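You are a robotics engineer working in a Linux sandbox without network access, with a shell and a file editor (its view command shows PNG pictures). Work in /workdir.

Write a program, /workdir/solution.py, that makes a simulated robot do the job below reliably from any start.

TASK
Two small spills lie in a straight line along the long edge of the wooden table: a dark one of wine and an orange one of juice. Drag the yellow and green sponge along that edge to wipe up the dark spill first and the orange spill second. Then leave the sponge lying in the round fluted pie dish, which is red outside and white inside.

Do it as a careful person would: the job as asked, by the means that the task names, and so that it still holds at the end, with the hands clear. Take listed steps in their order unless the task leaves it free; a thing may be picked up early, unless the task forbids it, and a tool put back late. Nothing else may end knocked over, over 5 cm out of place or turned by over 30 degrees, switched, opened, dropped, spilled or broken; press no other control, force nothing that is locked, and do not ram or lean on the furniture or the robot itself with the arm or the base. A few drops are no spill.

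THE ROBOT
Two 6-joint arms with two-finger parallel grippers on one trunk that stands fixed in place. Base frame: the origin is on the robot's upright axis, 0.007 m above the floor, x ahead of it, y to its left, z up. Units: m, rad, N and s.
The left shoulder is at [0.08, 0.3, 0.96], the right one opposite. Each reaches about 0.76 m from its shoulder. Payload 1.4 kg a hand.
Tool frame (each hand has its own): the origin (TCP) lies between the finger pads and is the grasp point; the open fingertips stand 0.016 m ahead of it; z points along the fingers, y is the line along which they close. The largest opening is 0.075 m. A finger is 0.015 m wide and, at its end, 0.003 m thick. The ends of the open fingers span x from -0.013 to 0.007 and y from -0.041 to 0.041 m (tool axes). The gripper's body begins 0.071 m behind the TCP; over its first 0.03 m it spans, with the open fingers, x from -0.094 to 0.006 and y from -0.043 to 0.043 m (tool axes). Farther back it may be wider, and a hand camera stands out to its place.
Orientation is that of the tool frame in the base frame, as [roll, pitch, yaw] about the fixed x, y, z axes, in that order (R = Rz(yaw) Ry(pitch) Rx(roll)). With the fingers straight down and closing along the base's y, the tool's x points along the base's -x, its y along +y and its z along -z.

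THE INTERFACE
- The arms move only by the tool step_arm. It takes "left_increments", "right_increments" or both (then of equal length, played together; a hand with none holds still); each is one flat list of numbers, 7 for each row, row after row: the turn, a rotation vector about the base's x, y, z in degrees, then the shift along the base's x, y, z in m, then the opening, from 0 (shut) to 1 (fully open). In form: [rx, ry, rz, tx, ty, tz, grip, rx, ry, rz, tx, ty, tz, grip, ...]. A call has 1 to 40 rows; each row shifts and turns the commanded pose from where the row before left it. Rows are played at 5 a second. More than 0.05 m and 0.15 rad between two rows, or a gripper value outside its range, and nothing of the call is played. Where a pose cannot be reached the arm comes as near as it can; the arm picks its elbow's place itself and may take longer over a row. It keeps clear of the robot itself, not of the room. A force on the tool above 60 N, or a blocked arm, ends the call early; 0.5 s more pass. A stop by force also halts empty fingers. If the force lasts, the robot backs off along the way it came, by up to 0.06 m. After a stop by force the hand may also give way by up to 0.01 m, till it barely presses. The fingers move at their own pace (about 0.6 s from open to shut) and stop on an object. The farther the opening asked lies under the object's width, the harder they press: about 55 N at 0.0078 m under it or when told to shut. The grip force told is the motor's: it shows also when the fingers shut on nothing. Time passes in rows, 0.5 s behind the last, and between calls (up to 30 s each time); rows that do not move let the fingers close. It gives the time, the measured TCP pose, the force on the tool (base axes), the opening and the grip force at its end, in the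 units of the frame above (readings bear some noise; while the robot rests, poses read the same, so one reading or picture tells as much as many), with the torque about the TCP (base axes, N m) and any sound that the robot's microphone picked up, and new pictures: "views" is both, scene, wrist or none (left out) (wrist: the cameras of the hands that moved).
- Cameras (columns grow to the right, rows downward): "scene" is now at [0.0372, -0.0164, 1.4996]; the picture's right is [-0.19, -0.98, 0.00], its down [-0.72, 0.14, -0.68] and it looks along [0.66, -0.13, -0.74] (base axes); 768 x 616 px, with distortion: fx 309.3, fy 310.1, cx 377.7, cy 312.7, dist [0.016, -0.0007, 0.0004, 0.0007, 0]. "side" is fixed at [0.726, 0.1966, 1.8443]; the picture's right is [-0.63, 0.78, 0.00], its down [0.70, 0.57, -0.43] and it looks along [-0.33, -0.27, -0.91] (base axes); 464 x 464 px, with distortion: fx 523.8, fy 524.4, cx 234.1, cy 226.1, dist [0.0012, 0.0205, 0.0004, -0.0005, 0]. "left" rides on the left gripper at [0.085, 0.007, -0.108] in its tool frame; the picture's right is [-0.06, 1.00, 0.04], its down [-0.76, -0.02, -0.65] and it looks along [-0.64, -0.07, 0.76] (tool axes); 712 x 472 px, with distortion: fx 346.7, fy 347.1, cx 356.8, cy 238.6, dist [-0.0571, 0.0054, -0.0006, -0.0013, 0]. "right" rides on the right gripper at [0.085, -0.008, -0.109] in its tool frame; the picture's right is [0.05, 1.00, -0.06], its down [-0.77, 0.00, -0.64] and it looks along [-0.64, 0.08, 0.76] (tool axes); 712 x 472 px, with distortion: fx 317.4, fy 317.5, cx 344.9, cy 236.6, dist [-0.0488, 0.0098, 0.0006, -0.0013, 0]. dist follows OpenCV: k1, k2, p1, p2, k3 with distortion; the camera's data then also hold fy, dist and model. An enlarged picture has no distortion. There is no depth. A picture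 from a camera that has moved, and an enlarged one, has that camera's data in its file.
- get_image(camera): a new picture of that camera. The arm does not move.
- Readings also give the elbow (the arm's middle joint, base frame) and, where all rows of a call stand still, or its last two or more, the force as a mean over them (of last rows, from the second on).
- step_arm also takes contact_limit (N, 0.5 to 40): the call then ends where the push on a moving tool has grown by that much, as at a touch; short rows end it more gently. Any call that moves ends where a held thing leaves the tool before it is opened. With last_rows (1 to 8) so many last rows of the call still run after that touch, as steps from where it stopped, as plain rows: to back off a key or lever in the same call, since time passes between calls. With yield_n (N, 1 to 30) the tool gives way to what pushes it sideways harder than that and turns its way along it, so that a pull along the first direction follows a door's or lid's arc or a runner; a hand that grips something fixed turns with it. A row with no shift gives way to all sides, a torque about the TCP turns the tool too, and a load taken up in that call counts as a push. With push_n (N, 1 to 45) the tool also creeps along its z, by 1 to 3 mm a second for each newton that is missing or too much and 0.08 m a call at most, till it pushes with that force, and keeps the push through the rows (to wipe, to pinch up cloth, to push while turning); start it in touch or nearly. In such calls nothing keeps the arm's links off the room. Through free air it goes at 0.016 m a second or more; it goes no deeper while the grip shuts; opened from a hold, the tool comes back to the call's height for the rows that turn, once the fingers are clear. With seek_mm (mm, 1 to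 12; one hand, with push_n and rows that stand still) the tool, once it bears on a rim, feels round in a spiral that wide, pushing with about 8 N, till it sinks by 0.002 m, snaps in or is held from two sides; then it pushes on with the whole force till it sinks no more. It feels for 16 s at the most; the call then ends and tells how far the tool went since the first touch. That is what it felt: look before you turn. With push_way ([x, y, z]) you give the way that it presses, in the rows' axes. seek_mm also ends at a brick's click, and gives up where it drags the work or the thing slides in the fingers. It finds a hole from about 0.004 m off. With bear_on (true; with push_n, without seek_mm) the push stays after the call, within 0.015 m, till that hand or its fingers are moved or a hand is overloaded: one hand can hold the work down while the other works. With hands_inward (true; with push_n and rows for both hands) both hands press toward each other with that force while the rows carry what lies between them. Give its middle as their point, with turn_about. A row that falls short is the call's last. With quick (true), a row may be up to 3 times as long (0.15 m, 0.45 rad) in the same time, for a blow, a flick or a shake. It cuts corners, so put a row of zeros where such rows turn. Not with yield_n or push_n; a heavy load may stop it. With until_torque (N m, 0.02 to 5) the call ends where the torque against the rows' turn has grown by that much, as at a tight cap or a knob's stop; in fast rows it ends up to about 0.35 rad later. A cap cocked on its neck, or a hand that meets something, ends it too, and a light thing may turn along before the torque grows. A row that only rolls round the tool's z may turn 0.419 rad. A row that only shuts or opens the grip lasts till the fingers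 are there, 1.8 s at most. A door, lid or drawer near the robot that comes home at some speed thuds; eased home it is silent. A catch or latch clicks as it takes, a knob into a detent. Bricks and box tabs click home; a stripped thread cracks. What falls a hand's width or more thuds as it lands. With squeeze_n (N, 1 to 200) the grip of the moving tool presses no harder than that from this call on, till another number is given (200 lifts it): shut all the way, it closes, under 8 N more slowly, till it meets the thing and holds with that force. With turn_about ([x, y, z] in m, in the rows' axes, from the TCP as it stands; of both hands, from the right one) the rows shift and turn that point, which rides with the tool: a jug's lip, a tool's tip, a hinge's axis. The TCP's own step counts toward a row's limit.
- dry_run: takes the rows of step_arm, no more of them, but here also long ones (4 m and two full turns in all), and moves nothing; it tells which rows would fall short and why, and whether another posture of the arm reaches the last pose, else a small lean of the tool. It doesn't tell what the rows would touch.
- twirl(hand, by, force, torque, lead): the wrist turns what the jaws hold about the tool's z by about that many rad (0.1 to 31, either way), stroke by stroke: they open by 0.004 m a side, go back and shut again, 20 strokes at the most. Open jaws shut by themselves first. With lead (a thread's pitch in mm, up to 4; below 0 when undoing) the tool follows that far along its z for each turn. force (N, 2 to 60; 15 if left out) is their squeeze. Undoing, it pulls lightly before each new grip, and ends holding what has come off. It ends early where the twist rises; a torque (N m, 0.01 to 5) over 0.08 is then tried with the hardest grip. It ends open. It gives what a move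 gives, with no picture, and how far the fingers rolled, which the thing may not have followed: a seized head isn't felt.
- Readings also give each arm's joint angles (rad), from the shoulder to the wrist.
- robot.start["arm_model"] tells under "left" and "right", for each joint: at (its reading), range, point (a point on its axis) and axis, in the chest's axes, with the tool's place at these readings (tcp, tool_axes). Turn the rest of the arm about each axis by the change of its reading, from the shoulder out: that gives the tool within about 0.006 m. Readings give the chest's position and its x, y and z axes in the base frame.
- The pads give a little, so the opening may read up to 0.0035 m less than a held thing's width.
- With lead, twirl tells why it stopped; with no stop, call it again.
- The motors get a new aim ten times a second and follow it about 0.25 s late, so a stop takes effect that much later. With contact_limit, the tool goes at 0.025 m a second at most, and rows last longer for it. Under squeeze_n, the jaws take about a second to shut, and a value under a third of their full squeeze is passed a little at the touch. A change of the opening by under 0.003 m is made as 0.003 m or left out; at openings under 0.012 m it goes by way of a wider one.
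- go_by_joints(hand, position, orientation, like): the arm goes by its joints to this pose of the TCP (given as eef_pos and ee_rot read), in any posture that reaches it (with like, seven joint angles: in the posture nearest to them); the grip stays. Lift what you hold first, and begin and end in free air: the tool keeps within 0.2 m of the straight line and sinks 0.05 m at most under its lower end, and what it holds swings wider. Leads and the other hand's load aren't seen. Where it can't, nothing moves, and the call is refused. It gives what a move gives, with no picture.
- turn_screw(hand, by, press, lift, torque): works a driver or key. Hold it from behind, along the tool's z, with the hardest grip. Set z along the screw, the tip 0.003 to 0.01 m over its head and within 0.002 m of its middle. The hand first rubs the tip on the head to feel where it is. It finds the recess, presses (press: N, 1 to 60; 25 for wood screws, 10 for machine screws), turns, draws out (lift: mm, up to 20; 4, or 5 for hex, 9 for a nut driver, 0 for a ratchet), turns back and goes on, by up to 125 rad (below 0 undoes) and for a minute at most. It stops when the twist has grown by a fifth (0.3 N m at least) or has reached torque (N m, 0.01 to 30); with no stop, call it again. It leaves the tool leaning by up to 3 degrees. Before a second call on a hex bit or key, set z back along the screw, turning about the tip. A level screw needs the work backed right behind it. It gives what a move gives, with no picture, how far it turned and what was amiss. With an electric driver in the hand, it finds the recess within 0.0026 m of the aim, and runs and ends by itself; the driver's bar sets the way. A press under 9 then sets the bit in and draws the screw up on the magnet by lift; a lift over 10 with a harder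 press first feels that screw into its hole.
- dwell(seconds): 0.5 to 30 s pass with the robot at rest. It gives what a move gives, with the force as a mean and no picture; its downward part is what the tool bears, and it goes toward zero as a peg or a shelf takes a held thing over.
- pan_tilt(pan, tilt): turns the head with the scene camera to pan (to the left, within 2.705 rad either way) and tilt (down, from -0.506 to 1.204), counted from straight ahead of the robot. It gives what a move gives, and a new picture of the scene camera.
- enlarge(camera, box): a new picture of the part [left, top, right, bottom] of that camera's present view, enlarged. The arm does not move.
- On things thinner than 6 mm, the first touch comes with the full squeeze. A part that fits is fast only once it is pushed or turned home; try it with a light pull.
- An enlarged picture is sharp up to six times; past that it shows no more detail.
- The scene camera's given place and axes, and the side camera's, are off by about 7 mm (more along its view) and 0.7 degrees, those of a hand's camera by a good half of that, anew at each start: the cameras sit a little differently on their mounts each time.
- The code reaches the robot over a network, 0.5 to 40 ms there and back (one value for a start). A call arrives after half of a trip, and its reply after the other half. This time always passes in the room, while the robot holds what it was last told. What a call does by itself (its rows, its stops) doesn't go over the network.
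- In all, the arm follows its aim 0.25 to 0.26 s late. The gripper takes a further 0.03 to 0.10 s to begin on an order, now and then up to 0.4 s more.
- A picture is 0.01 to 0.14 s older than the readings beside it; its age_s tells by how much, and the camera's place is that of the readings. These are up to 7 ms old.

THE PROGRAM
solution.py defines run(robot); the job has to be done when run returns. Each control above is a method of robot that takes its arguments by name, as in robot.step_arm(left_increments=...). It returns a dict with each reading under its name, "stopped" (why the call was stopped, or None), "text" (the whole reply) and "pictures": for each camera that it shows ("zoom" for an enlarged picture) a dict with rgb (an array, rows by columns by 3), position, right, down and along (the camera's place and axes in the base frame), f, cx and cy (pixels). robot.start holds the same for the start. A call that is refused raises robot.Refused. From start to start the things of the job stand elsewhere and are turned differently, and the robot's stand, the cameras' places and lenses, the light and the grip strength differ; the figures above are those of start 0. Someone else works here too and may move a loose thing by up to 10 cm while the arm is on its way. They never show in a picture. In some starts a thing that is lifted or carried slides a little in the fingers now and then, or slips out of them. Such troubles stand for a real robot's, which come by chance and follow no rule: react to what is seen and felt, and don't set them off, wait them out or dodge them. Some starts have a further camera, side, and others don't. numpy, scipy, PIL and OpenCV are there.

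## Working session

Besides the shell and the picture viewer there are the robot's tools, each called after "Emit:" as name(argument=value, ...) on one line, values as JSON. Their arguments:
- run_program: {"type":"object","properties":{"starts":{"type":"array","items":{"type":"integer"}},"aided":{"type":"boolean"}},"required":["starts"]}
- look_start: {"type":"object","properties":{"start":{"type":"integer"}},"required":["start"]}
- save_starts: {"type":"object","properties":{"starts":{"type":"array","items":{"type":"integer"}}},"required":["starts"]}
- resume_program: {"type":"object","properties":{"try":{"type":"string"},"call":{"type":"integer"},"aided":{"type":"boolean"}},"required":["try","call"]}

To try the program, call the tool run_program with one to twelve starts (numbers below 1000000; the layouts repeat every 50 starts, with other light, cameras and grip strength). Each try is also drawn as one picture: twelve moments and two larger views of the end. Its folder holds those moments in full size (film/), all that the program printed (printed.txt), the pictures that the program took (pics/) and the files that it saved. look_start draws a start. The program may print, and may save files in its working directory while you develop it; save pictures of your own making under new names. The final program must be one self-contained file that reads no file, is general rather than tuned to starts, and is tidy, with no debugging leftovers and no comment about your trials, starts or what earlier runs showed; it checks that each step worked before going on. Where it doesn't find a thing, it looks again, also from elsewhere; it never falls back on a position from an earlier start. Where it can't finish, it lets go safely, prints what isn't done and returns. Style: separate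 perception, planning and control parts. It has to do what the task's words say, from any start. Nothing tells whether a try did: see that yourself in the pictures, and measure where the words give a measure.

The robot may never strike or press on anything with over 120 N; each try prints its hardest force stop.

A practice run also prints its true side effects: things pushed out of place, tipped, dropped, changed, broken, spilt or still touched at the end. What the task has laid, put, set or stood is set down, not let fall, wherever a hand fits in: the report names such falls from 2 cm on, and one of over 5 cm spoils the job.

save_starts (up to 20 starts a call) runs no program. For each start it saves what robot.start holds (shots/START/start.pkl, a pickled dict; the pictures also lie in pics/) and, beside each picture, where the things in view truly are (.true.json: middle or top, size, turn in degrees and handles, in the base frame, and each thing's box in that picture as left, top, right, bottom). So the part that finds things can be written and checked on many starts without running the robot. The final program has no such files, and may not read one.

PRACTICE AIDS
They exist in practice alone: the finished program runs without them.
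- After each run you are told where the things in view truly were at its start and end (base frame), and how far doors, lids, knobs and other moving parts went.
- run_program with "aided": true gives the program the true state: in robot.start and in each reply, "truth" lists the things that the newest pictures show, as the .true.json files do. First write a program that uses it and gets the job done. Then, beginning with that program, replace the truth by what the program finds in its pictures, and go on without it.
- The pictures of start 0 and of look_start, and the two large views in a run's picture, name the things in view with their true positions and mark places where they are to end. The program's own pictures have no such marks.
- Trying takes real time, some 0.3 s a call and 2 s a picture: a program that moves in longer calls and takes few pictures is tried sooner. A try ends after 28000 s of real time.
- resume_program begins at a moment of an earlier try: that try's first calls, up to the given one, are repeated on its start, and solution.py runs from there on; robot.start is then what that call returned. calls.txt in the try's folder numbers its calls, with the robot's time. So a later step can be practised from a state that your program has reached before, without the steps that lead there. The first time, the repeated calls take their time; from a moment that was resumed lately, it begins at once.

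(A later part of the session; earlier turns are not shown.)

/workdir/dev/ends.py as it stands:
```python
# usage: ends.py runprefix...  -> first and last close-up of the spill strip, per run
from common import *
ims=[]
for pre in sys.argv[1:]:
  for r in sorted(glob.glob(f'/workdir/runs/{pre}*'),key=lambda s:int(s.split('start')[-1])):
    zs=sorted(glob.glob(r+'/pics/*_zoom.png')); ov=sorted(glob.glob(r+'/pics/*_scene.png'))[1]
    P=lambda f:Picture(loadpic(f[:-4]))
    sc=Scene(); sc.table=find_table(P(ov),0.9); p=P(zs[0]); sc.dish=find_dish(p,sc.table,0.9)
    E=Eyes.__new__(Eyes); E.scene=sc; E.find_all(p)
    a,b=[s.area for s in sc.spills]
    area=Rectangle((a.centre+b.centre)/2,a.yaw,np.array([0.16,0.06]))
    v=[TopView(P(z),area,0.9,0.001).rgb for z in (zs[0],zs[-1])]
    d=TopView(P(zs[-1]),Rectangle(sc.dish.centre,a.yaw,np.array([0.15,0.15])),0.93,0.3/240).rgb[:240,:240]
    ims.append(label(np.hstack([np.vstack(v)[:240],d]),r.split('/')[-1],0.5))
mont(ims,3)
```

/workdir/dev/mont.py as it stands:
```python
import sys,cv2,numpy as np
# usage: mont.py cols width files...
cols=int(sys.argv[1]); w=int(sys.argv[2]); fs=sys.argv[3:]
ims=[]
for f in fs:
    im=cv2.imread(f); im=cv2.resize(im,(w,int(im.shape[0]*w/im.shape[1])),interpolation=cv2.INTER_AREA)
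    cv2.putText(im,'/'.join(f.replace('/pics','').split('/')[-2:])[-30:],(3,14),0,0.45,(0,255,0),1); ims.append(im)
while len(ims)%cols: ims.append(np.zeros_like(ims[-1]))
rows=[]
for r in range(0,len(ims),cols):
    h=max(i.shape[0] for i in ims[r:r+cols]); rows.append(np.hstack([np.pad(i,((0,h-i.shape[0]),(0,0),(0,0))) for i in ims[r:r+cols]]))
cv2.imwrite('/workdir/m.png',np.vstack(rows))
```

```bash
cd /workdir && ls runs | tail -14; python dev/ends.py 038; grep -n "NEW pie" runs/038_start130/log.txt
```

```text
036_start9
037_start74
038_start106
038_start118
038_start124
038_start127
038_start130
038_start168
038_start51
038_start52
038_start53
038_start54
038_start55
038_start68
1:  pic0 get_image left truth [0.427, 0.121, 0.91] 71 top 0.926 NEW pie dish [0.505, -0.082, 0.916] NEW wine glass [0.471, 0.321, 0.946] NEW wine glass [0.64, -0.252, 0.946] 
197:  pic36 enlarge scene truth [0.716, 0.047, 0.91] 150 top 0.926 NEW pie dish [0.508, -0.066, 0.916] 
```

View /workdir/m.png

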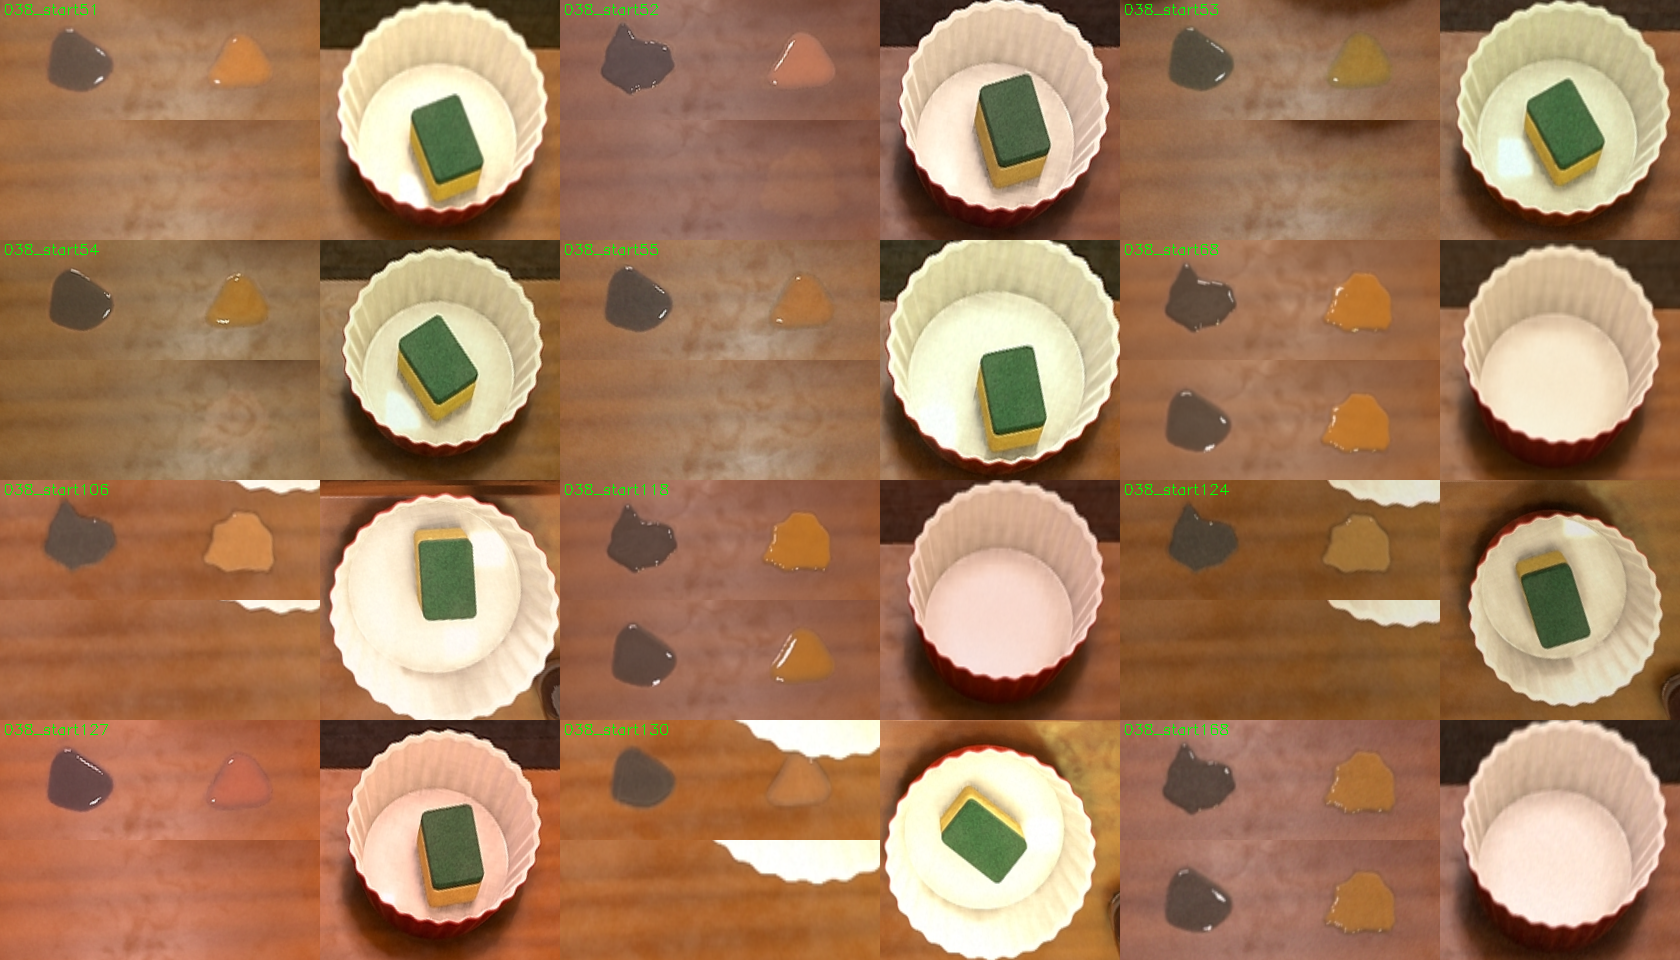

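```bash
cd /workdir && cut -c1-260 runs/038_start130/log.txt | sed -n 150,215p; tail -1 runs/038_start130/log.txt
```

```text
  pic28 get_image left truth [0.592, 0.115, 0.91] 179 top 0.926 
  measured (0.583,0.122,0.899,180) expected (0.584,0.122,0.900,178) error so far [ 0.01  -0.004 -0.011]
    t=206.7 left at [0.552 0.122 0.948] err [-1. -2.  8.] rot [-0.4 -0.4 -0.7] F [0.2, -0.5, 1.6] w 0.0749 0.0
    t=207.8 left at [0.558 0.123 0.936] err [-0. -1.  7.] rot [-0.4 -0.4 -0.4] F [-0.6, -0.4, 2.0] w 0.0749 0.0
    t=208.9 left at [0.562 0.123 0.923] err [-3. -1.  5.] rot [ 0.   0.1 -0.2] F [-1.2, 0.2, 0.6] w 0.0749 0.0
    t=210.3 left at [0.564 0.122 0.924] err [-0. -2.  6.] rot [-0.3 -0.6 -0.1] F [0.1, -0.7, 2.5] w 0.0374 7.7
    t=211.6 left at [0.561 0.123 0.948] err [ -3.   0. -12.] rot [ 0.6  1.4 -0.2] F [-2.8, 2.0, -2.7] w 0.0371 7.2
set aside Lgrip42/20 (0.649,0.099,0.900,150) via (0.564,0.122,0.960,180) (0.564,0.122,0.960,180) (0.632,0.109,0.960,150)
    t=216.7 left at [0.631 0.108 0.968] err [-1. -1.  8.] rot [-0.1 -0.6  0.2] F [4.3, -2.1, 1.1] w 0.0371 7.3
    t=218.6 left at [0.631 0.109 0.923] err [ 7. -2. 16.] rot [-1.  -2.9  0.2] F [3.9, -1.4, 4.3] w 0.0374 8.1
    t=219.9 left at [0.626 0.111 0.916] err [ 2. -0.  9.] rot [-0.5 -1.3  0.2] F [2.8, -1.4, 3.4] w 0.0749 0.0
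    t=222.3 left at [0.596 0.128 0.983] err [ 2. -1. -5.] rot [0.2 0.2 0.2] F [6.4, -2.8, 1.5] w 0.0749 0.1
  pic29 get_image left truth [0.659, 0.094, 0.91] 149 top 0.926 
    t=227.1 left at [0.193 0.509 1.07 ] err [-1.  0. -1.] rot [-0.3 -0.1  0.2] F [1.3, -1.2, 0.0] w 0.0749 0.1
  pic30 enlarge scene truth [0.659, 0.094, 0.91] 149 top 0.926 
  spill visible True juice [ 0.695 -0.028] wet [0. 0.] [28. 22.]
  scene sponge (0.649,0.101,0.900,149) dish [ 0.496 -0.071] 0.128 glasses [0.469 0.327] [ 0.621 -0.235] juice [ 0.695 -0.028] wet [0. 0.] [28. 22.]
drag Lpin(-45,54,70) (0.649,0.101,0.900,149) (0.671,0.027,0.900,149) (0.692,-0.048,0.900,149) via (0.592,0.211,1.103,59) (0.592,0.211,1.103,59) (0.630,0.153,0.995,55)
    t=239.0 left at [0.629 0.154 1.002] err [-1.  1.  7.] rot [-0.2 -0.6  0. ] F [2.0, 0.2, 1.7] w 0.0749 0.0
  pic31 enlarge scene truth [0.659, 0.094, 0.91] 149 top 0.926 
  scene sponge (0.649,0.101,0.900,149) dish [ 0.496 -0.071] 0.128 glasses [0.468 0.323] [ 0.621 -0.235] juice [ 0.695 -0.028] wet [0. 0.] [28. 22.]
    t=240.4 left at [0.617 0.136 0.963] err [ -1.   0. -10.] rot [ 0.1  1.4 -0.4] F [5.7, -1.2, -0.8] w 0.0 39.0
    t=241.3 left at [0.617 0.136 0.963] err [-4.  0. -7.] rot [ 0.1  1.4 -0.3] F [-2.3, -0.4, -1.8] w 0.0 39.0
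  pic32 get_image left truth [0.659, 0.094, 0.91] 149 top 0.926 
  measured (0.654,0.099,0.898,149) expected (0.649,0.101,0.900,149) error so far [ 0.01  -0.004 -0.011]
    t=250.1 left at [ 0.669 -0.027  0.937] err [12.  3. 30.] rot [-1.2 -3.8  0.6] F [-13.2, 7.5, 2.2] w 0.0 39.1
    t=251.2 left at [ 0.671 -0.022  0.937] err [ 6. -3. 17.] rot [-1.3 -2.7 -0.5] F [6.3, -3.0, 3.0] w 0.0 39.2
    t=253.2 left at [ 0.662 -0.022  0.964] err [ -0.   1. -15.] rot [ 0.7  0.9 -0.1] F [-9.5, 4.8, -3.0] w 0.0 39.5
    t=258.7 left at [0.187 0.508 1.071] err [-2. -3. -2.] rot [-0.4  0.4  0.1] F [0.0, -2.2, -0.5] w 0.0 38.4
  pic33 enlarge scene truth [0.719, -0.065, 0.91] 152 top 0.926 
  spill visible True juice [ 0.695 -0.028] wet [0. 0.] [28. 22.]
  scene sponge (0.709,-0.055,0.900,152) dish [ 0.496 -0.071] 0.128 glasses [0.469 0.327] [ 0.621 -0.235] juice [ 0.695 -0.028] wet [0. 0.] [28. 22.]
drag over Lpin(-40,73,-92) (0.709,-0.055,0.900,152) (0.708,-0.054,0.900,152) (0.697,0.064,0.900,152) via (0.189,0.512,1.073,55) (0.426,0.211,1.092,69) (0.621,0.031,1.018,54)
    t=268.7 left at [0.62  0.036 1.019] err [-1.  5.  0.] rot [0.4 0.3 0.8] F [-5.4, 1.3, -0.3] w 0.0749 0.0
  pic34 enlarge scene truth [0.719, -0.065, 0.91] 152 top 0.926 
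  scene sponge (0.709,-0.055,0.900,152) dish [ 0.496 -0.072] 0.128 glasses [ 0.621 -0.235] [0.469 0.327] juice [ 0.695 -0.028] wet [0. 0.] [28. 22.]
    t=271.0 left at [ 0.676 -0.059  0.978] err [-2.  2.  8.] rot [-0.4  0.2 -0.1] F [-5.6, 2.9, 1.0] w 0.0 39.6
    t=272.5 left at [ 0.674 -0.062  0.981] err [  1.   2. -11.] rot [0.  0.9 0. ] F [2.4, -0.3, -1.6] w 0.0 39.5
    t=273.4 left at [ 0.673 -0.062  0.988] err [ 2.  1. -8.] rot [-0.1  0.5 -0. ] F [7.0, -2.7, -0.6] w 0.0 39.7
    t=274.4 left at [ 0.673 -0.062  0.993] err [ 2.  1. -9.] rot [-0.1  0.5 -0. ] F [9.4, -3.2, -1.4] w 0.0 39.3
    t=275.3 left at [ 0.672 -0.061  0.997] err [  2.   2. -10.] rot [-0.2  0.6 -0. ] F [6.1, -1.3, -1.6] w 0.0 39.6
  pic35 get_image left truth [0.719, -0.065, 0.91] 152 top 0.926 
  measured (0.714,-0.060,0.902,151) expected (0.709,-0.055,0.900,152) error so far [ 0.014 -0.007 -0.013]
    t=284.0 left at [0.675 0.06  0.933] err [  1. -21.  35.] rot [-2.8 -4.6 -2.4] F [4.1, -4.3, 2.7] w 0.0 39.2
    t=285.4 left at [0.673 0.059 0.935] err [ 2. -8. 17.] rot [-1.8 -2.5 -0.8] F [5.4, -1.9, 0.3] w 0.0 39.3
    t=287.1 left at [0.664 0.059 0.971] err [ 1. -0. -6.] rot [-0.1  0.3 -0.2] F [4.9, -0.8, -2.4] w 0.0 38.7
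    t=292.6 left at [0.187 0.518 1.075] err [3. 1. 4.] rot [ 0.1 -0.8 -0.1] F [1.6, 0.4, 1.4] w 0.0 38.9
  pic36 enlarge scene truth [0.716, 0.047, 0.91] 150 top 0.926 NEW pie dish [0.508, -0.066, 0.916] 
The juice is wiped up.
  spill visible True 
  scene sponge (0.707,0.056,0.900,150) dish [ 0.499 -0.056] 0.128 glasses [0.469 0.327] [ 0.621 -0.235] 
drag Lpin(-15,62,-88) (0.707,0.056,0.900,150) (0.661,0.091,0.900,150) (0.616,0.126,0.900,150) via (0.334,0.500,1.060,57) (0.502,0.239,1.130,53) (0.608,0.105,1.012,48)
    t=302.6 left at [0.605 0.105 1.011] err [-3. -0. -1.] rot [0.1 0.4 0.1] F [-6.1, 1.7, 0.9] w 0.0749 0.0
  pic37 enlarge scene truth [0.716, 0.047, 0.91] 150 top 0.926 
  scene sponge (0.707,0.056,0.900,150) dish [ 0.499 -0.056] 0.128 glasses [0.441 0.31 ] [ 0.621 -0.235] [0.469 0.327] 
    t=304.8 left at [0.698 0.047 0.977] err [-0.  2.  5.] rot [-0.1 -0.5 -0.2] F [0.4, 0.3, 1.1] w 0.0 45.1
    t=306.2 left at [0.7   0.046 0.96 ] err [-1.  3.  5.] rot [-0.  -0.  -0.2] F [-5.8, 2.8, 0.5] w 0.0 45.6
  pic38 get_image left truth [0.716, 0.047, 0.91] 150 top 0.926 
  measured (0.702,0.056,0.899,151) expected (0.707,0.056,0.900,150) error so far [ 0.019 -0.012 -0.011]
    t=313.1 left at [0.613 0.116 0.931] err [ 18. -12.  35.] rot [-2.9 -6.9  0.1] F [5.2, -2.1, 2.4] w 0.0 45.0
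    t=314.4 left at [0.613 0.116 0.933] err [ 8. -5. 13.] rot [-1.4 -3.1  0.1] F [2.1, -0.8, -1.2] w 0.0 45.1
    t=316.1 left at [0.603 0.116 0.964] err [ -0.   0. -11.] rot [ 0.   0.5 -0.2] F [-0.9, 0.4, -2.6] w 0.0 45.0
    t=320.6 left at [0.191 0.517 1.074] err [ 3. -1.  3.] rot [ 0.5 -0.7  0.4] F [-0.2, 0.6, 1.9] w 0.0 45.5
  pic39 enlarge scene truth [0.627, 0.113, 0.91] 151 top 0.926 
  spill visible True 
  scene sponge (0.618,0.120,0.900,151) dish [ 0.499 -0.056] 0.128 glasses [0.469 0.327] [ 0.621 -0.235] 
Lgrip-15/0 aside Lgrip25/0 aside Lgrip42/32 wipe:wine aside Lgrip42/0 aside Lgrip42/20 aside Lpin(-45,54,70) Lpin(-40,73,-92):juice Lpin(-15,62,-88) Lgrip42/20 place
```

```bash
cd /workdir && for r in 68 118 168; do echo "=== $r"; cut -c1-230 runs/038_start$r/log.txt | grep -v "spill visible" | head -48; done
```

```text
=== 68
  pic0 get_image left truth [0.824, -0.159, 0.92] 52 top 0.936 NEW pie dish [0.815, 0.118, 0.928] NEW wine glass [0.612, 0.353, 0.956] NEW wine glass [0.738, -0.257, 0.956] 
    t=3.3 left at [0.202 0.502 1.058] err [-2. -2. -2.] rot [ 0.1  0.6 -0.2] F [-0.2, -0.8, -1.3] w 0.075 0.1
  pic1 get_image right truth [0.824, -0.159, 0.92] 52 top 0.936 
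    t=7.3 right at [ 0.202 -0.504  1.055] err [-1.  0. -5.] rot [0.4 0.5 0.1] F [0.3, 0.2, -0.1] w 0.075 0.0
  pic2 get_image scene truth [0.824, -0.159, 0.92] 52 top 0.936 
  pic3 enlarge scene truth [0.824, -0.159, 0.92] 52 top 0.936 
  scene sponge (0.835,-0.165,0.900,53) dish [0.824 0.114] 0.12 glasses [ 0.753 -0.265] [0.612 0.344] wine [ 0.596 -0.031] wet [0. 0.] [37. 33.] juice [0.591 0.128] wet [0. 0.] [32. 31.]
drag Rpin(-0,80,-76) (0.835,-0.165,0.900,53) (0.832,-0.150,0.900,53) (0.828,-0.136,0.900,53) via (0.685,-0.167,1.005,81) (0.685,-0.167,1.005,81) (0.685,-0.167,1.005,81)
    t=16.2 right at [ 0.682 -0.172  1.008] err [-2. -4.  2.] rot [ 0.1 -0.5 -0.7] F [-9.0, -4.1, -1.5] w 0.075 0.1
  pic4 enlarge scene truth [0.824, -0.159, 0.92] 52 top 0.936 
  scene sponge (0.835,-0.165,0.900,53) dish [0.824 0.114] 0.12 glasses [0.612 0.344] [ 0.753 -0.265] wine [ 0.596 -0.031] wet [0. 0.] [37. 33.] juice [0.591 0.128] wet [0. 0.] [32. 31.]
  pic5 get_image right truth [0.824, -0.159, 0.92] 52 top 0.936 
  measured (0.820,-0.154,0.918,49) expected (0.835,-0.165,0.900,53) error so far [0. 0. 0.]
    t=19.3 right at [ 0.792 -0.195  0.975] err [-2.  2.  8.] rot [ 0.1 -0.5  0.1] F [-0.9, -0.1, 0.2] w 0.0 40.8
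    t=20.6 right at [ 0.796 -0.196  0.953] err [-2.  3.  6.] rot [-0.1  0.1 -0. ] F [-7.9, -2.1, 0.4] w 0.0 40.8
    t=21.6 right at [ 0.797 -0.197  0.954] err [-2.  2.  5.] rot [ 0.  0. -0.] F [-15.9, -3.9, 0.1] w 0.0 41.1
  pic6 get_image right truth [0.824, -0.159, 0.92] 52 top 0.936 
  measured (0.829,-0.174,0.898,48) expected (0.835,-0.165,0.900,53) error so far [-0.016  0.011  0.018]
    t=26.4 right at [ 0.79  -0.154  0.927] err [  5. -12.  34.] rot [ 0.6 -4.3 -2. ] F [0.7, -2.4, 2.6] w 0.0 40.8
    t=27.8 right at [ 0.79  -0.161  0.93 ] err [ 1. -1. 17.] rot [ 0.3 -2.1 -0.6] F [3.8, 1.3, 0.4] w 0.0 40.6
    t=29.6 right at [ 0.783 -0.161  0.964] err [ 3.  0. -8.] rot [-0.2  0.3 -0.1] F [9.2, 3.2, -1.1] w 0.0 40.9
    t=34.5 right at [ 0.226 -0.503  1.041] err [ 0.  4. -3.] rot [-0.2 -0.1 -0.1] F [-0.6, 1.5, -2.6] w 0.0 41.7
  pic7 enlarge scene truth [0.822, -0.14, 0.92] 40 top 0.936 
  scene sponge (0.833,-0.146,0.900,41) dish [0.824 0.114] 0.12 glasses [ 0.755 -0.265] [0.612 0.344] wine [ 0.596 -0.031] wet [0. 0.] [37. 33.] juice [0.591 0.128] wet [0. 0.] [32. 31.]
drag Rpin(-20,80,76) (0.833,-0.146,0.900,41) (0.719,-0.159,0.900,41) (0.604,-0.172,0.900,41) via (0.226,-0.506,1.044,125) (0.226,-0.506,1.044,125) (0.687,-0.174,1.019,119)
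    t=43.5 right at [ 0.683 -0.178  1.021] err [-3. -4.  2.] rot [-0.5 -0.1 -0.4] F [-6.9, -1.1, -2.0] w 0.075 0.1
  pic8 enlarge scene truth [0.822, -0.14, 0.92] 40 top 0.936 
  scene sponge (0.833,-0.146,0.900,41) dish [0.824 0.114] 0.12 glasses [0.612 0.344] [ 0.755 -0.265] wine [ 0.596 -0.031] wet [0. 0.] [37. 33.] juice [0.591 0.128] wet [0. 0.] [32. 31.]
    t=47.7 right at [ 0.815 -0.14   0.973] err [-2.  1.  6.] rot [ 0.2 -0.5 -0. ] F [-9.9, -2.5, 1.3] w 0.0 45.0
    t=49.0 right at [ 0.821 -0.142  0.955] err [-1.  1.  6.] rot [ 0.2 -0.5 -0.1] F [-0.8, 0.6, 1.8] w 0.0 44.3
  pic9 get_image right truth [0.822, -0.14, 0.92] 40 top 0.936 
  measured (0.843,-0.141,0.902,37) expected (0.833,-0.146,0.900,41) error so far [-0.022  0.001  0.016]
    t=59.3 right at [ 0.586 -0.171  0.921] err [ 8.  2. 23.] rot [ 3.4 -4.6 -0.8] F [4.1, 0.7, 0.9] w 0.0 44.7
    t=60.5 right at [ 0.586 -0.17   0.923] err [ 2. -1.  5.] rot [ 1.2 -1.7 -0.6] F [4.0, 0.9, -1.0] w 0.0 44.9
    t=62.0 right at [ 0.578 -0.17   0.96 ] err [ 1.  1. -5.] rot [-0.   0.3  0.3] F [3.7, 0.8, -3.3] w 0.0 44.2
    t=65.9 right at [ 0.215 -0.508  1.041] err [-2.  3. -1.] rot [ 0.4 -0.6 -0.1] F [-0.7, 3.5, -3.5] w 0.0 44.7
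  pic10 enlarge scene truth [0.777, -0.119, 0.936] 69 top 0.969 
  pic11 pan_tilt None truth [0.777, -0.119, 0.936] 69 top 0.969 
  pic12 enlarge scene truth [0.777, -0.119, 0.936] 69 top 0.969 
  pic13 pan_tilt None truth [0.777, -0.119, 0.936] 69 top 0.969 
  pic14 enlarge scene truth [0.777, -0.119, 0.936] 69 top 0.969 
  pic15 pan_tilt None truth [0.777, -0.119, 0.936] 69 top 0.969 
  pic16 enlarge scene truth [0.777, -0.119, 0.936] 69 top 0.969 
  pic17 pan_tilt None truth [0.777, -0.119, 0.936] 69 top 0.969 
  pic18 enlarge scene truth [0.777, -0.119, 0.936] 69 top 0.969 
Setback: the sponge could not be found.
  pic19 enlarge scene truth [0.777, -0.119, 0.936] 69 top 0.969 
  pic20 pan_tilt None truth [0.777, -0.119, 0.936] 69 top 0.969 
=== 118
  pic0 get_image left truth [0.824, -0.159, 0.92] 52 top 0.936 NEW pie dish [0.815, 0.118, 0.928] NEW wine glass [0.612, 0.353, 0.956] NEW wine glass [0.738, -0.257, 0.956] 
    t=3.3 left at [0.202 0.503 1.061] err [-1. -2.  1.] rot [-0.   0.5 -0.3] F [-1.4, -3.8, -4.7] w 0.075 0.0
  pic1 get_image right truth [0.824, -0.159, 0.92] 52 top 0.936 
    t=7.4 right at [ 0.202 -0.504  1.058] err [-2.  1. -2.] rot [0.1 0.8 0.1] F [-1.7, 1.7, -2.2] w 0.075 0.0
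  pic2 get_image scene truth [0.824, -0.159, 0.92] 52 top 0.936 
  pic3 enlarge scene truth [0.824, -0.159, 0.92] 52 top 0.936 
  scene sponge (0.830,-0.159,0.900,52) dish [0.823 0.115] 0.12 glasses [ 0.746 -0.255] [0.615 0.345] wine [ 0.593 -0.028] wet [0. 0.] [35. 34.] juice [0.593 0.129] wet [0. 0.] [32. 30.]
drag Rpin(-0,77,-92) (0.830,-0.159,0.900,52) (0.717,-0.069,0.900,52) (0.603,0.021,0.900,52) via (0.203,-0.505,1.060,125) (0.203,-0.505,1.060,125) (0.689,-0.125,1.005,69)
    t=17.2 right at [ 0.688 -0.126  1.01 ] err [-1. -1.  5.] rot [ 0.1 -0.6 -0.5] F [-8.9, -5.4, -0.2] w 0.075 0.1
  pic4 enlarge scene truth [0.824, -0.159, 0.92] 52 top 0.936 
  scene sponge (0.830,-0.159,0.900,52) dish [0.823 0.115] 0.12 glasses [0.615 0.345] [ 0.754 -0.259] wine [ 0.593 -0.028] wet [0. 0.] [35. 34.] juice [0.593 0.129] wet [0. 0.] [32. 30.]
  pic5 get_image right truth [0.824, -0.159, 0.92] 52 top 0.936 
  measured (0.823,-0.154,0.915,50) expected (0.830,-0.159,0.900,52) error so far [0. 0. 0.]
    t=20.1 right at [ 0.801 -0.196  0.975] err [ 1. -0.  6.] rot [ 0.2 -0.7 -0.4] F [10.9, 5.0, -0.2] w 0.0 44.1
    t=21.4 right at [ 0.802 -0.196  0.961] err [-0. -0. 11.] rot [ 0.2 -0.8 -0.4] F [-11.9, -3.5, 1.3] w 0.0 44.0
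    t=22.4 right at [ 0.803 -0.196  0.956] err [-0.  0.  9.] rot [ 0.2 -0.7 -0.4] F [3.3, 1.5, 0.5] w 0.0 44.1
  pic6 get_image right truth [0.824, -0.159, 0.92] 52 top 0.936 
  measured (0.829,-0.165,0.899,52) expected (0.830,-0.159,0.900,52) error so far [-0.007  0.005  0.015]
    t=35.1 right at [ 0.58  -0.01   0.929] err [11. -6. 23.] rot [ 3.2 -3.9 -2.1] F [3.9, 1.9, 1.6] w 0.0 44.4
    t=36.2 right at [ 0.581 -0.012  0.93 ] err [5. 2. 9.] rot [ 2.1 -1.9 -0.2] F [3.6, 3.2, 0.0] w 0.0 44.7
    t=38.0 right at [ 0.573 -0.012  0.963] err [ 2. -0. -9.] rot [-0.7  0.6  0.1] F [1.1, 0.9, -4.0] w 0.0 44.2
    t=42.3 right at [ 0.211 -0.499  1.046] err [0. 5. 0.] rot [-0.3  0.2  0. ] F [-3.5, 3.2, -5.4] w 0.0 44.5
  pic7 enlarge scene truth [0.784, -0.129, 0.936] 66 top 0.969 
  pic8 pan_tilt None truth [0.784, -0.129, 0.936] 66 top 0.969 
  pic9 enlarge scene truth [0.784, -0.129, 0.936] 66 top 0.969 
  pic10 pan_tilt None truth [0.784, -0.129, 0.936] 66 top 0.969 
  pic11 enlarge scene truth [0.784, -0.129, 0.936] 66 top 0.969 
  pic12 pan_tilt None truth [0.784, -0.129, 0.936] 66 top 0.969 
  pic13 enlarge scene truth [0.784, -0.129, 0.936] 66 top 0.969 
  pic14 pan_tilt None truth [0.784, -0.129, 0.936] 66 top 0.969 
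  pic15 enlarge scene truth [0.784, -0.129, 0.936] 66 top 0.969 
  scene sponge (0.792,-0.122,0.900,66) dish [0.827 0.118] 0.12 glasses [ 0.755 -0.253] [0.619 0.347] wine [ 0.593 -0.028] wet [0. 0.] [35. 34.] juice [0.593 0.129] wet [0. 0.] [32. 30.]
drag Rpin(-15,73,92) (0.792,-0.122,0.900,66) (0.683,-0.140,0.900,66) (0.575,-0.159,0.900,66) via (0.211,-0.504,1.046,125) (0.450,-0.418,1.058,101) (0.682,-0.179,1.039,111)
    t=58.7 right at [ 0.679 -0.181  1.042] err [-3. -2.  2.] rot [-0.4  0.  -0.5] F [-6.0, -1.1, -0.4] w 0.0749 0.1
  pic16 enlarge scene truth [0.784, -0.129, 0.936] 66 top 0.969 NEW wine glass [0.741, -0.256, 0.956] 
  scene sponge (0.792,-0.122,0.900,66) dish [0.827 0.118] 0.12 glasses [0.619 0.347] [ 0.755 -0.253] wine [ 0.593 -0.028] wet [0. 0.] [35. 34.] juice [0.593 0.129] wet [0. 0.] [32. 30.]
    t=62.3 right at [ 0.788 -0.118  0.98 ] err [-1.  1. 10.] rot [ 0.7 -0.9  0.2] F [-9.7, -2.2, -0.5] w 0.0 44.6
    t=63.8 right at [ 0.793 -0.119  0.972] err [-0.  1. 24.] rot [ 1.1 -2.6 -0.1] F [-11.1, -3.6, 1.7] w 0.0 44.7
    t=64.7 right at [ 0.794 -0.119  0.972] err [ 2.  2. 29.] rot [ 1.5 -3.5 -0.1] F [3.2, 1.5, 2.3] w 0.0 44.8
    t=65.7 right at [ 0.794 -0.119  0.971] err [ 3.  2. 28.] rot [ 1.7 -4.6 -0. ] F [1.8, -0.2, 2.0] w 0.0 44.3
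    t=66.6 right at [ 0.793 -0.118  0.971] err [ 4.  2. 28.] rot [ 1.8 -4.5 -0. ] F [7.2, 2.3, 1.5] w 0.0 44.7
    t=67.6 right at [ 0.792 -0.119  0.971] err [ 4.  2. 28.] rot [ 1.8 -4.5 -0. ] F [7.5, 2.0, 2.2] w 0.0 44.4
    t=68.5 right at [ 0.792 -0.119  0.971] err [ 4.  2. 28.] rot [ 1.8 -4.5 -0. ] F [7.1, 2.3, 1.9] w 0.0 43.6
    t=69.5 right at [ 0.792 -0.119  0.971] err [ 4.  2. 28.] rot [ 1.8 -4.5 -0. ] F [7.7, 2.0, 1.9] w 0.0 44.5
    t=70.4 right at [ 0.792 -0.119  0.971] err [ 4.  2. 28.] rot [ 1.8 -4.5 -0. ] F [7.2, 4.0, 1.9] w 0.0 43.9
  pic17 get_image right truth [0.786, -0.13, 0.935] 66 top 0.967 
  measured (0.804,-0.128,0.885,51) expected (0.792,-0.122,0.900,66) error so far [-0.008 -0.001  0.014]
Setback: the hand's camera does not show the sponge where it was.
=== 168
  pic0 get_image left truth [0.824, -0.159, 0.92] 52 top 0.936 NEW pie dish [0.815, 0.118, 0.928] NEW wine glass [0.612, 0.353, 0.956] NEW wine glass [0.738, -0.257, 0.956] 
    t=3.3 left at [0.2   0.504 1.057] err [-4. -0. -3.] rot [-0.1  0.8  0. ] F [-0.7, -1.8, -1.3] w 0.075 0.0
  pic1 get_image right truth [0.824, -0.159, 0.92] 52 top 0.936 
    t=7.3 right at [ 0.201 -0.503  1.058] err [-3.  2. -2.] rot [ 0.1  0.3 -0.1] F [-0.8, 3.7, -3.6] w 0.075 0.1
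  pic2 get_image scene truth [0.824, -0.159, 0.92] 52 top 0.936 
  pic3 enlarge scene truth [0.824, -0.159, 0.92] 52 top 0.936 
  scene sponge (0.852,-0.156,0.900,51) dish [0.849 0.131] 0.126 glasses [ 0.764 -0.255] [0.63  0.372] wine [ 0.606 -0.017] wet [0. 0.] [37. 36.] juice [0.605 0.145] wet [0. 0.] [35. 32.]
drag Rpin(5,77,-92) (0.852,-0.156,0.900,51) (0.856,-0.171,0.900,51) (0.859,-0.185,0.900,51) via (0.708,-0.135,1.004,74) (0.708,-0.135,1.004,74) (0.708,-0.135,1.004,74)
    t=17.3 right at [ 0.707 -0.14   1.011] err [-1. -5.  7.] rot [ 0.2 -0.8 -0.4] F [-8.5, -5.5, -1.7] w 0.075 0.1
  pic4 enlarge scene truth [0.824, -0.159, 0.92] 52 top 0.936 
  scene sponge (0.852,-0.156,0.900,51) dish [0.849 0.131] 0.126 glasses [0.63  0.372] [ 0.764 -0.255] wine [ 0.606 -0.017] wet [0. 0.] [37. 36.] juice [0.605 0.145] wet [0. 0.] [35. 32.]
  pic5 get_image right truth [0.824, -0.159, 0.92] 52 top 0.936 
  measured (0.822,-0.158,0.915,50) expected (0.852,-0.156,0.900,51) error so far [0. 0. 0.]
    t=19.6 right at [ 0.797 -0.16   0.97 ] err [-3. -0.  1.] rot [-0.1  0.3 -0.2] F [-3.5, -1.2, 0.4] w 0.0 38.1
    t=20.9 right at [ 0.803 -0.16   0.961] err [-2.  0.  6.] rot [ 0.1  0.  -0.2] F [2.1, 1.5, 0.5] w 0.0 37.9
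    t=21.8 right at [ 0.804 -0.159  0.962] err [-1.  1. 10.] rot [ 0.3 -0.6 -0.2] F [1.6, 1.4, 1.7] w 0.0 37.8
    t=22.7 right at [ 0.803 -0.16   0.957] err [-1.  1.  8.] rot [ 0.2 -0.4 -0.2] F [0.2, 0.8, 1.4] w 0.0 37.7
  pic6 get_image right truth [0.824, -0.159, 0.92] 52 top 0.936 
  measured (0.850,-0.161,0.899,51) expected (0.852,-0.156,0.900,51) error so far [-0.029 -0.002  0.015]
    t=27.5 right at [ 0.817 -0.204  0.93 ] err [ 5. 14. 37.] rot [ 1.2 -5.1  1.9] F [-8.2, 0.9, 2.3] w 0.0 38.5
    t=29.0 right at [ 0.818 -0.197  0.933] err [ 3.  0. 21.] rot [ 0.5 -2.9 -0. ] F [2.2, 0.4, 1.8] w 0.0 37.5
    t=31.0 right at [ 0.81  -0.198  0.967] err [ 2. -0. -8.] rot [-0.1 -0.   0.1] F [14.4, 2.5, -1.8] w 0.0 38.1
    t=36.6 right at [ 0.232 -0.497  1.044] err [-2.  1. -2.] rot [-0.4 -0.1 -0.2] F [-1.9, 3.1, -4.8] w 0.0 38.3
  pic7 enlarge scene truth [0.838, -0.201, 0.92] 53 top 0.936 
  scene sponge (0.869,-0.199,0.900,52) dish [0.849 0.131] 0.126 glasses [ 0.764 -0.255] [0.63  0.372] wine [ 0.606 -0.017] wet [0. 0.] [37. 36.] juice [0.605 0.145] wet [0. 0.] [35. 32.]
measure Rpin(7,70,88) (0.869,-0.199,0.900,52) via (0.234,-0.498,1.046,125) (0.234,-0.498,1.046,125) (0.719,-0.175,1.018,93)
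    t=45.5 right at [ 0.713 -0.176  1.016] err [-6. -1. -2.] rot [-0.2  0.   0.4] F [-8.5, -1.8, -1.4] w 0.0747 0.0
  pic8 enlarge scene truth [0.838, -0.201, 0.92] 53 top 0.936 
  scene sponge (0.869,-0.199,0.900,52) dish [0.849 0.131] 0.126 glasses [0.63  0.372] [ 0.764 -0.255] wine [ 0.606 -0.017] wet [0. 0.] [37. 36.] juice [0.605 0.145] wet [0. 0.] [35. 32.]
  pic9 get_image right truth [0.838, -0.201, 0.92] 53 top 0.936 
  measured (0.871,-0.195,0.907,50) expected (0.869,-0.199,0.900,52) error so far [-0.031 -0.007  0.014]
Setback: the sponge seems to be out of reach.
    t=49.9 right at [ 0.234 -0.501  1.034] err [ 2.  1. -5.] rot [0.6 0.1 0.1] F [1.2, -1.5, -1.4] w 0.0747 0.1
  pic10 enlarge scene truth [0.838, -0.201, 0.92] 53 top 0.936 
  scene sponge (0.869,-0.199,0.900,52) dish [0.849 0.131] 0.126 glasses [ 0.764 -0.255] [0.63  0.372] wine [ 0.606 -0.017] wet [0. 0.] [37. 36.] juice [0.605 0.145] wet [0. 0.] [35. 32.]
measure Rpin(7,70,88) (0.869,-0.199,0.900,52) via (0.714,-0.180,1.008,92) (0.714,-0.180,1.008,92) (0.714,-0.180,1.008,92)
    t=59.1 right at [ 0.712 -0.181  1.007] err [-2. -1. -1.] rot [0.  0.2 0.4] F [-6.4, -2.0, 0.4] w 0.0747 0.1
  pic11 enlarge scene truth [0.838, -0.201, 0.92] 53 top 0.936 
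  scene sponge (0.869,-0.199,0.900,52) dish [0.849 0.131] 0.126 glasses [0.63  0.372] [ 0.764 -0.255] wine [ 0.606 -0.017] wet [0. 0.] [37. 36.] juice [0.605 0.145] wet [0. 0.] [35. 32.]
  pic12 get_image right truth [0.838, -0.201, 0.92] 53 top 0.936 
  measured (0.867,-0.197,0.901,50) expected (0.869,-0.199,0.900,52) error so far [-0.028 -0.003  0.021]
Setback: the sponge seems to be out of reach.
    t=63.8 right at [ 0.235 -0.504  1.04 ] err [ 1. -0.  1.] rot [ 0.4 -0.3  0.1] F [-2.2, 4.2, -5.1] w 0.0747 0.0
  pic13 enlarge scene truth [0.838, -0.201, 0.92] 53 top 0.936 
  scene sponge (0.869,-0.199,0.900,51) dish [0.849 0.131] 0.126 glasses [ 0.764 -0.255] [0.63  0.372] wine [ 0.606 -0.017] wet [0. 0.] [37. 36.] juice [0.605 0.145] wet [0. 0.] [35. 32.]
measure Rpin(7,70,88) (0.869,-0.199,0.900,51) via (0.234,-0.504,1.039,125) (0.234,-0.504,1.039,125) (0.709,-0.170,1.002,96)
    t=72.6 right at [ 0.71  -0.17   1.003] err [ 1. -1.  1.] rot [-0.1  0.3  0.5] F [-4.8, -1.4, 0.3] w 0.0747 0.0
  pic14 enlarge scene truth [0.838, -0.201, 0.92] 53 top 0.936 
```

```bash
cd /workdir && cut -c1-230 runs/034_start18/log.txt | grep -v "spill visible" | head -64; ls runs/038_start68 runs/038_start68/film runs/038_start68/pics | head -60
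```

```text
  pic0 get_image left truth [0.824, -0.159, 0.92] 52 top 0.936 NEW pie dish [0.815, 0.118, 0.928] NEW wine glass [0.612, 0.353, 0.956] NEW wine glass [0.738, -0.257, 0.956] 
    t=3.3 left at [0.202 0.502 1.056] err [-2. -2. -4.] rot [-0.1  0.8  0.1] F [-0.1, -1.9, -2.3] w 0.0749 0.1
  pic1 get_image right truth [0.824, -0.159, 0.92] 52 top 0.936 
    t=7.2 right at [ 0.201 -0.503  1.055] err [-2.  2. -5.] rot [0.6 0.7 0. ] F [-0.6, 3.6, -4.6] w 0.0749 0.1
  pic2 get_image scene truth [0.824, -0.159, 0.92] 52 top 0.936 
  pic3 enlarge scene truth [0.824, -0.159, 0.92] 52 top 0.936 
  scene sponge (0.829,-0.170,0.900,52) dish [0.82  0.109] 0.121 glasses [ 0.743 -0.268] [0.608 0.342] wine [ 0.583 -0.034] wet [0. 0.] [37. 29.] juice [0.587 0.125] wet [0. 0.] [32. 29.]
drag Rpin(-25,80,76) (0.829,-0.170,0.900,52) (0.814,-0.174,0.900,52) (0.800,-0.178,0.900,52) via (0.203,-0.505,1.060,125) (0.203,-0.505,1.060,125) (0.713,-0.085,1.017,65)
    t=17.8 right at [ 0.714 -0.086  1.024] err [ 1. -1.  7.] rot [ 0.4 -0.2  0.1] F [-7.4, -5.0, -1.5] w 0.0749 0.1
  pic4 enlarge scene truth [0.824, -0.159, 0.92] 52 top 0.936 
  scene sponge (0.829,-0.170,0.900,52) dish [0.82  0.108] 0.121 glasses [0.608 0.342] [ 0.747 -0.27 ] wine [ 0.583 -0.034] wet [0. 0.] [37. 29.] juice [0.587 0.125] wet [0. 0.] [32. 29.]
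  pic5 get_image right truth [0.824, -0.159, 0.92] 52 top 0.936 
  measured (0.819,-0.160,0.923,52) expected (0.829,-0.170,0.900,52) error so far [0. 0. 0.]
    t=20.1 right at [ 0.804 -0.163  0.974] err [-1.  2.  7.] rot [ 0.2 -0.5 -0. ] F [-14.8, -3.8, 0.1] w 0.0 41.1
    t=21.5 right at [ 0.805 -0.166  0.949] err [-1.  2.  1.] rot [ 0.1  0.2 -0.1] F [-10.6, -3.4, 0.3] w 0.0 41.7
    t=22.5 right at [ 0.805 -0.166  0.952] err [-1.  2. -1.] rot [ 0.1  0.  -0.1] F [-6.1, -0.7, -1.7] w 0.0 41.6
    t=23.4 right at [ 0.805 -0.166  0.956] err [-2.  2.  0.] rot [ 0.2 -0.2 -0.1] F [-6.5, -2.0, 0.0] w 0.0 41.6
  pic6 get_image right truth [0.824, -0.159, 0.92] 52 top 0.936 
  measured (0.832,-0.171,0.896,52) expected (0.829,-0.170,0.900,52) error so far [-0.01   0.01   0.023]
    t=27.6 right at [ 0.777 -0.171  0.928] err [ 9.  8. 41.] rot [ 2.9 -7.   0.7] F [8.6, 2.5, 3.5] w 0.0 41.6
    t=28.9 right at [ 0.777 -0.168  0.933] err [ 4.  6. 21.] rot [ 2.  -4.1  0.6] F [0.0, 0.0, 0.9] w 0.0 41.0
    t=30.9 right at [ 0.777 -0.166  0.958] err [  0.   2. -17.] rot [-0.   1.3  0. ] F [-2.8, -0.9, -2.1] w 0.0 41.7
    t=35.8 right at [ 0.21  -0.511  1.041] err [-1.  3. -0.] rot [-0.1  0.2 -0.4] F [-1.5, 3.2, -2.9] w 0.0 41.4
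  pic7 enlarge scene truth [0.814, -0.158, 0.92] 64 top 0.936 
  scene sponge (0.818,-0.168,0.900,64) dish [0.82  0.109] 0.121 glasses [ 0.743 -0.268] [0.608 0.342] wine [ 0.583 -0.034] wet [0. 0.] [37. 29.] juice [0.587 0.125] wet [0. 0.] [32. 29.]
drag Rpin(-20,80,76) (0.818,-0.168,0.900,64) (0.815,-0.154,0.900,64) (0.811,-0.139,0.900,64) via (0.211,-0.514,1.041,125) (0.211,-0.514,1.041,125) (0.672,-0.197,1.019,119)
    t=45.8 right at [ 0.668 -0.2    1.02 ] err [-4. -3.  1.] rot [-0.5 -0.1 -0.4] F [-7.1, 0.3, -1.7] w 0.0749 0.0
  pic8 enlarge scene truth [0.814, -0.158, 0.92] 64 top 0.936 
  scene sponge (0.818,-0.168,0.900,64) dish [0.82  0.109] 0.121 glasses [0.608 0.342] [ 0.743 -0.268] wine [ 0.583 -0.034] wet [0. 0.] [37. 29.] juice [0.587 0.125] wet [0. 0.] [32. 29.]
    t=49.7 right at [ 0.805 -0.156  0.969] err [-1.  0.  2.] rot [ 0.2 -0.2  0. ] F [-14.7, -4.7, -0.3] w 0.0 41.9
    t=51.0 right at [ 0.806 -0.155  0.966] err [-1.  1. 12.] rot [ 0.5 -0.9 -0. ] F [1.2, 0.7, 1.5] w 0.0 42.3
    t=52.0 right at [ 0.806 -0.156  0.953] err [-1.  1.  5.] rot [ 0.3 -0.2 -0. ] F [-7.3, -1.2, 1.8] w 0.0 42.2
    t=52.9 right at [ 0.806 -0.156  0.956] err [-1.  1.  6.] rot [ 0.3 -0.5 -0.1] F [5.0, 2.2, 0.2] w 0.0 41.8
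  pic9 get_image right truth [0.814, -0.158, 0.92] 64 top 0.936 
  measured (0.818,-0.169,0.900,65) expected (0.818,-0.168,0.900,64) error so far [-0.007  0.009  0.019]
    t=57.6 right at [ 0.797 -0.124  0.934] err [  9. -16.  46.] rot [ 2.  -6.  -2.8] F [-8.2, -4.6, 2.9] w 0.0 42.3
    t=59.1 right at [ 0.799 -0.133  0.935] err [ 4. -5. 24.] rot [ 1.4 -4.  -1.3] F [2.7, 0.5, 1.3] w 0.0 42.0
    t=61.0 right at [ 0.799 -0.136  0.966] err [ -0.  -3. -10.] rot [-0.1  0.6 -0.5] F [-3.5, -1.8, -2.0] w 0.0 41.6
    t=65.9 right at [ 0.211 -0.512  1.04 ] err [-0.  1. -1.] rot [ 0.  -0.2 -0.4] F [-0.9, 1.9, -3.7] w 0.0 41.4
  pic10 enlarge scene truth [0.816, -0.146, 0.92] 69 top 0.936 
  scene sponge (0.821,-0.156,0.900,69) dish [0.82  0.109] 0.121 glasses [ 0.743 -0.268] [0.608 0.342] wine [ 0.583 -0.034] wet [0. 0.] [37. 29.] juice [0.587 0.125] wet [0. 0.] [32. 29.]
drag Rpin(-20,77,92) (0.821,-0.156,0.900,69) (0.808,-0.164,0.900,69) (0.795,-0.171,0.900,69) via (0.211,-0.513,1.041,125) (0.211,-0.513,1.041,125) (0.696,-0.091,1.010,62)
    t=75.9 right at [ 0.694 -0.092  1.016] err [-2. -1.  6.] rot [ 0.3 -0.2  0.3] F [-4.1, -2.2, 1.0] w 0.0744 0.0
  pic11 enlarge scene truth [0.816, -0.146, 0.92] 69 top 0.936 
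  scene sponge (0.821,-0.156,0.900,69) dish [0.82  0.108] 0.121 glasses [ 0.745 -0.27 ] [0.608 0.342] wine [ 0.583 -0.034] wet [0. 0.] [37. 29.] juice [0.587 0.125] wet [0. 0.] [32. 29.]
    t=78.2 right at [ 0.803 -0.153  0.973] err [-2. -0.  4.] rot [ 0.2 -0.5 -0.2] F [-3.9, -2.0, -0.5] w 0.0 44.5
    t=79.5 right at [ 0.805 -0.152  0.963] err [-1.  0. 11.] rot [ 0.1 -0.6 -0.2] F [-3.5, -0.7, 1.4] w 0.0 44.8
    t=80.5 right at [ 0.805 -0.152  0.958] err [-1.  1. 10.] rot [ 0.1 -0.5 -0.2] F [-4.3, -0.3, 2.4] w 0.0 44.6
  pic12 get_image right truth [0.816, -0.146, 0.92] 69 top 0.936 
  measured (0.822,-0.155,0.900,68) expected (0.821,-0.156,0.900,69) error so far [-0.008  0.009  0.019]
    t=84.7 right at [ 0.78  -0.163  0.932] err [ 9. 14. 44.] rot [ 3.1 -7.7  1.3] F [7.5, 3.9, 2.1] w 0.0 44.7
    t=86.0 right at [ 0.78  -0.16   0.936] err [ 5.  7. 24.] rot [ 2.  -4.4  0.7] F [2.5, 1.4, 0.5] w 0.0 44.3
    t=87.9 right at [ 0.78  -0.159  0.962] err [  0.   1. -16.] rot [-0.4  1.3  0.2] F [1.8, 0.7, -2.6] w 0.0 44.4
    t=92.6 right at [ 0.209 -0.511  1.041] err [-1.  3. -1.] rot [ 0.3 -0.1  0. ] F [-2.2, 3.1, -4.9] w 0.0 44.8
  pic13 enlarge scene truth [0.802, -0.151, 0.92] 76 top 0.936 
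  scene sponge (0.806,-0.161,0.900,77) dish [0.82  0.109] 0.121 glasses [ 0.741 -0.268] [0.608 0.342] wine [ 0.583 -0.034] wet [0. 0.] [37. 29.] juice [0.587 0.125] wet [0. 0.] [32. 29.]
drag Rpin(-25,77,92) (0.806,-0.161,0.900,77) (0.778,-0.109,0.900,77) (0.749,-0.056,0.900,77) via (0.210,-0.515,1.041,125) (0.210,-0.515,1.041,125) (0.684,-0.076,1.019,70)
    t=103.7 right at [ 0.682 -0.079  1.021] err [-2. -4.  2.] rot [ 0.1 -0.1  0.2] F [-6.6, -3.2, 0.0] w 0.0749 0.2
  pic14 enlarge scene truth [0.802, -0.151, 0.92] 76 top 0.936 
  scene sponge (0.806,-0.161,0.900,77) dish [0.82  0.109] 0.121 glasses [ 0.745 -0.27 ] [0.608 0.342] wine [ 0.583 -0.034] wet [0. 0.] [37. 29.] juice [0.587 0.125] wet [0. 0.] [32. 29.]
    t=106.0 right at [ 0.798 -0.161  0.973] err [-2. -0.  4.] rot [ 0.3 -0.4 -0. ] F [-13.6, -3.6, -0.7] w 0.0 42.7
    t=107.3 right at [ 0.801 -0.16   0.957] err [-1.  0.  4.] rot [ 0.2 -0.3 -0. ] F [6.4, 2.9, 1.0] w 0.0 43.1
  pic15 get_image right truth [0.802, -0.151, 0.92] 76 top 0.936 
  measured (0.807,-0.162,0.900,76) expected (0.806,-0.161,0.900,77) error so far [-0.007  0.01   0.019]
runs/038_start68:
calls.txt
film
film.png
log.txt
pics
printed.txt
shots.pkl
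solution.py

runs/038_start68/film:
00_0s.png
01_34s.png
02_70s.png
03_85s.png
04_96s.png
05_108s.png
06_119s.png
07_131s.png
08_140s.png
09_148s.png
10_154s.png
11_158s.png

runs/038_start68/pics:
000_left.json
000_left.png
000_right.json
000_right.png
000_scene.json
000_scene.png
000_side.json
000_side.png
001_left.json
001_left.png
004_right.json
004_right.png
008_scene.json
008_scene.png
009_zoom.json
009_zoom.png
012_zoom.json
012_zoom.png
013_right.json
013_right.png
018_right.json
018_right.png
026_zoom.json
026_zoom.png
029_zoom.json
029_zoom.png
033_right.json
033_right.png
042_zoom.json
042_zoom.png
043_scene.json
043_scene.png
044_zoom.json
044_zoom.png
045_scene.json
```

```bash
cd /workdir && python dev/mont.py 2 800 runs/038_start68/pics/009_zoom.png runs/038_start68/pics/033_right.png runs/038_start68/pics/042_zoom.png runs/038_start68/film/00_0s.png; ls *.png
```

```text
m.png
m2.png
```

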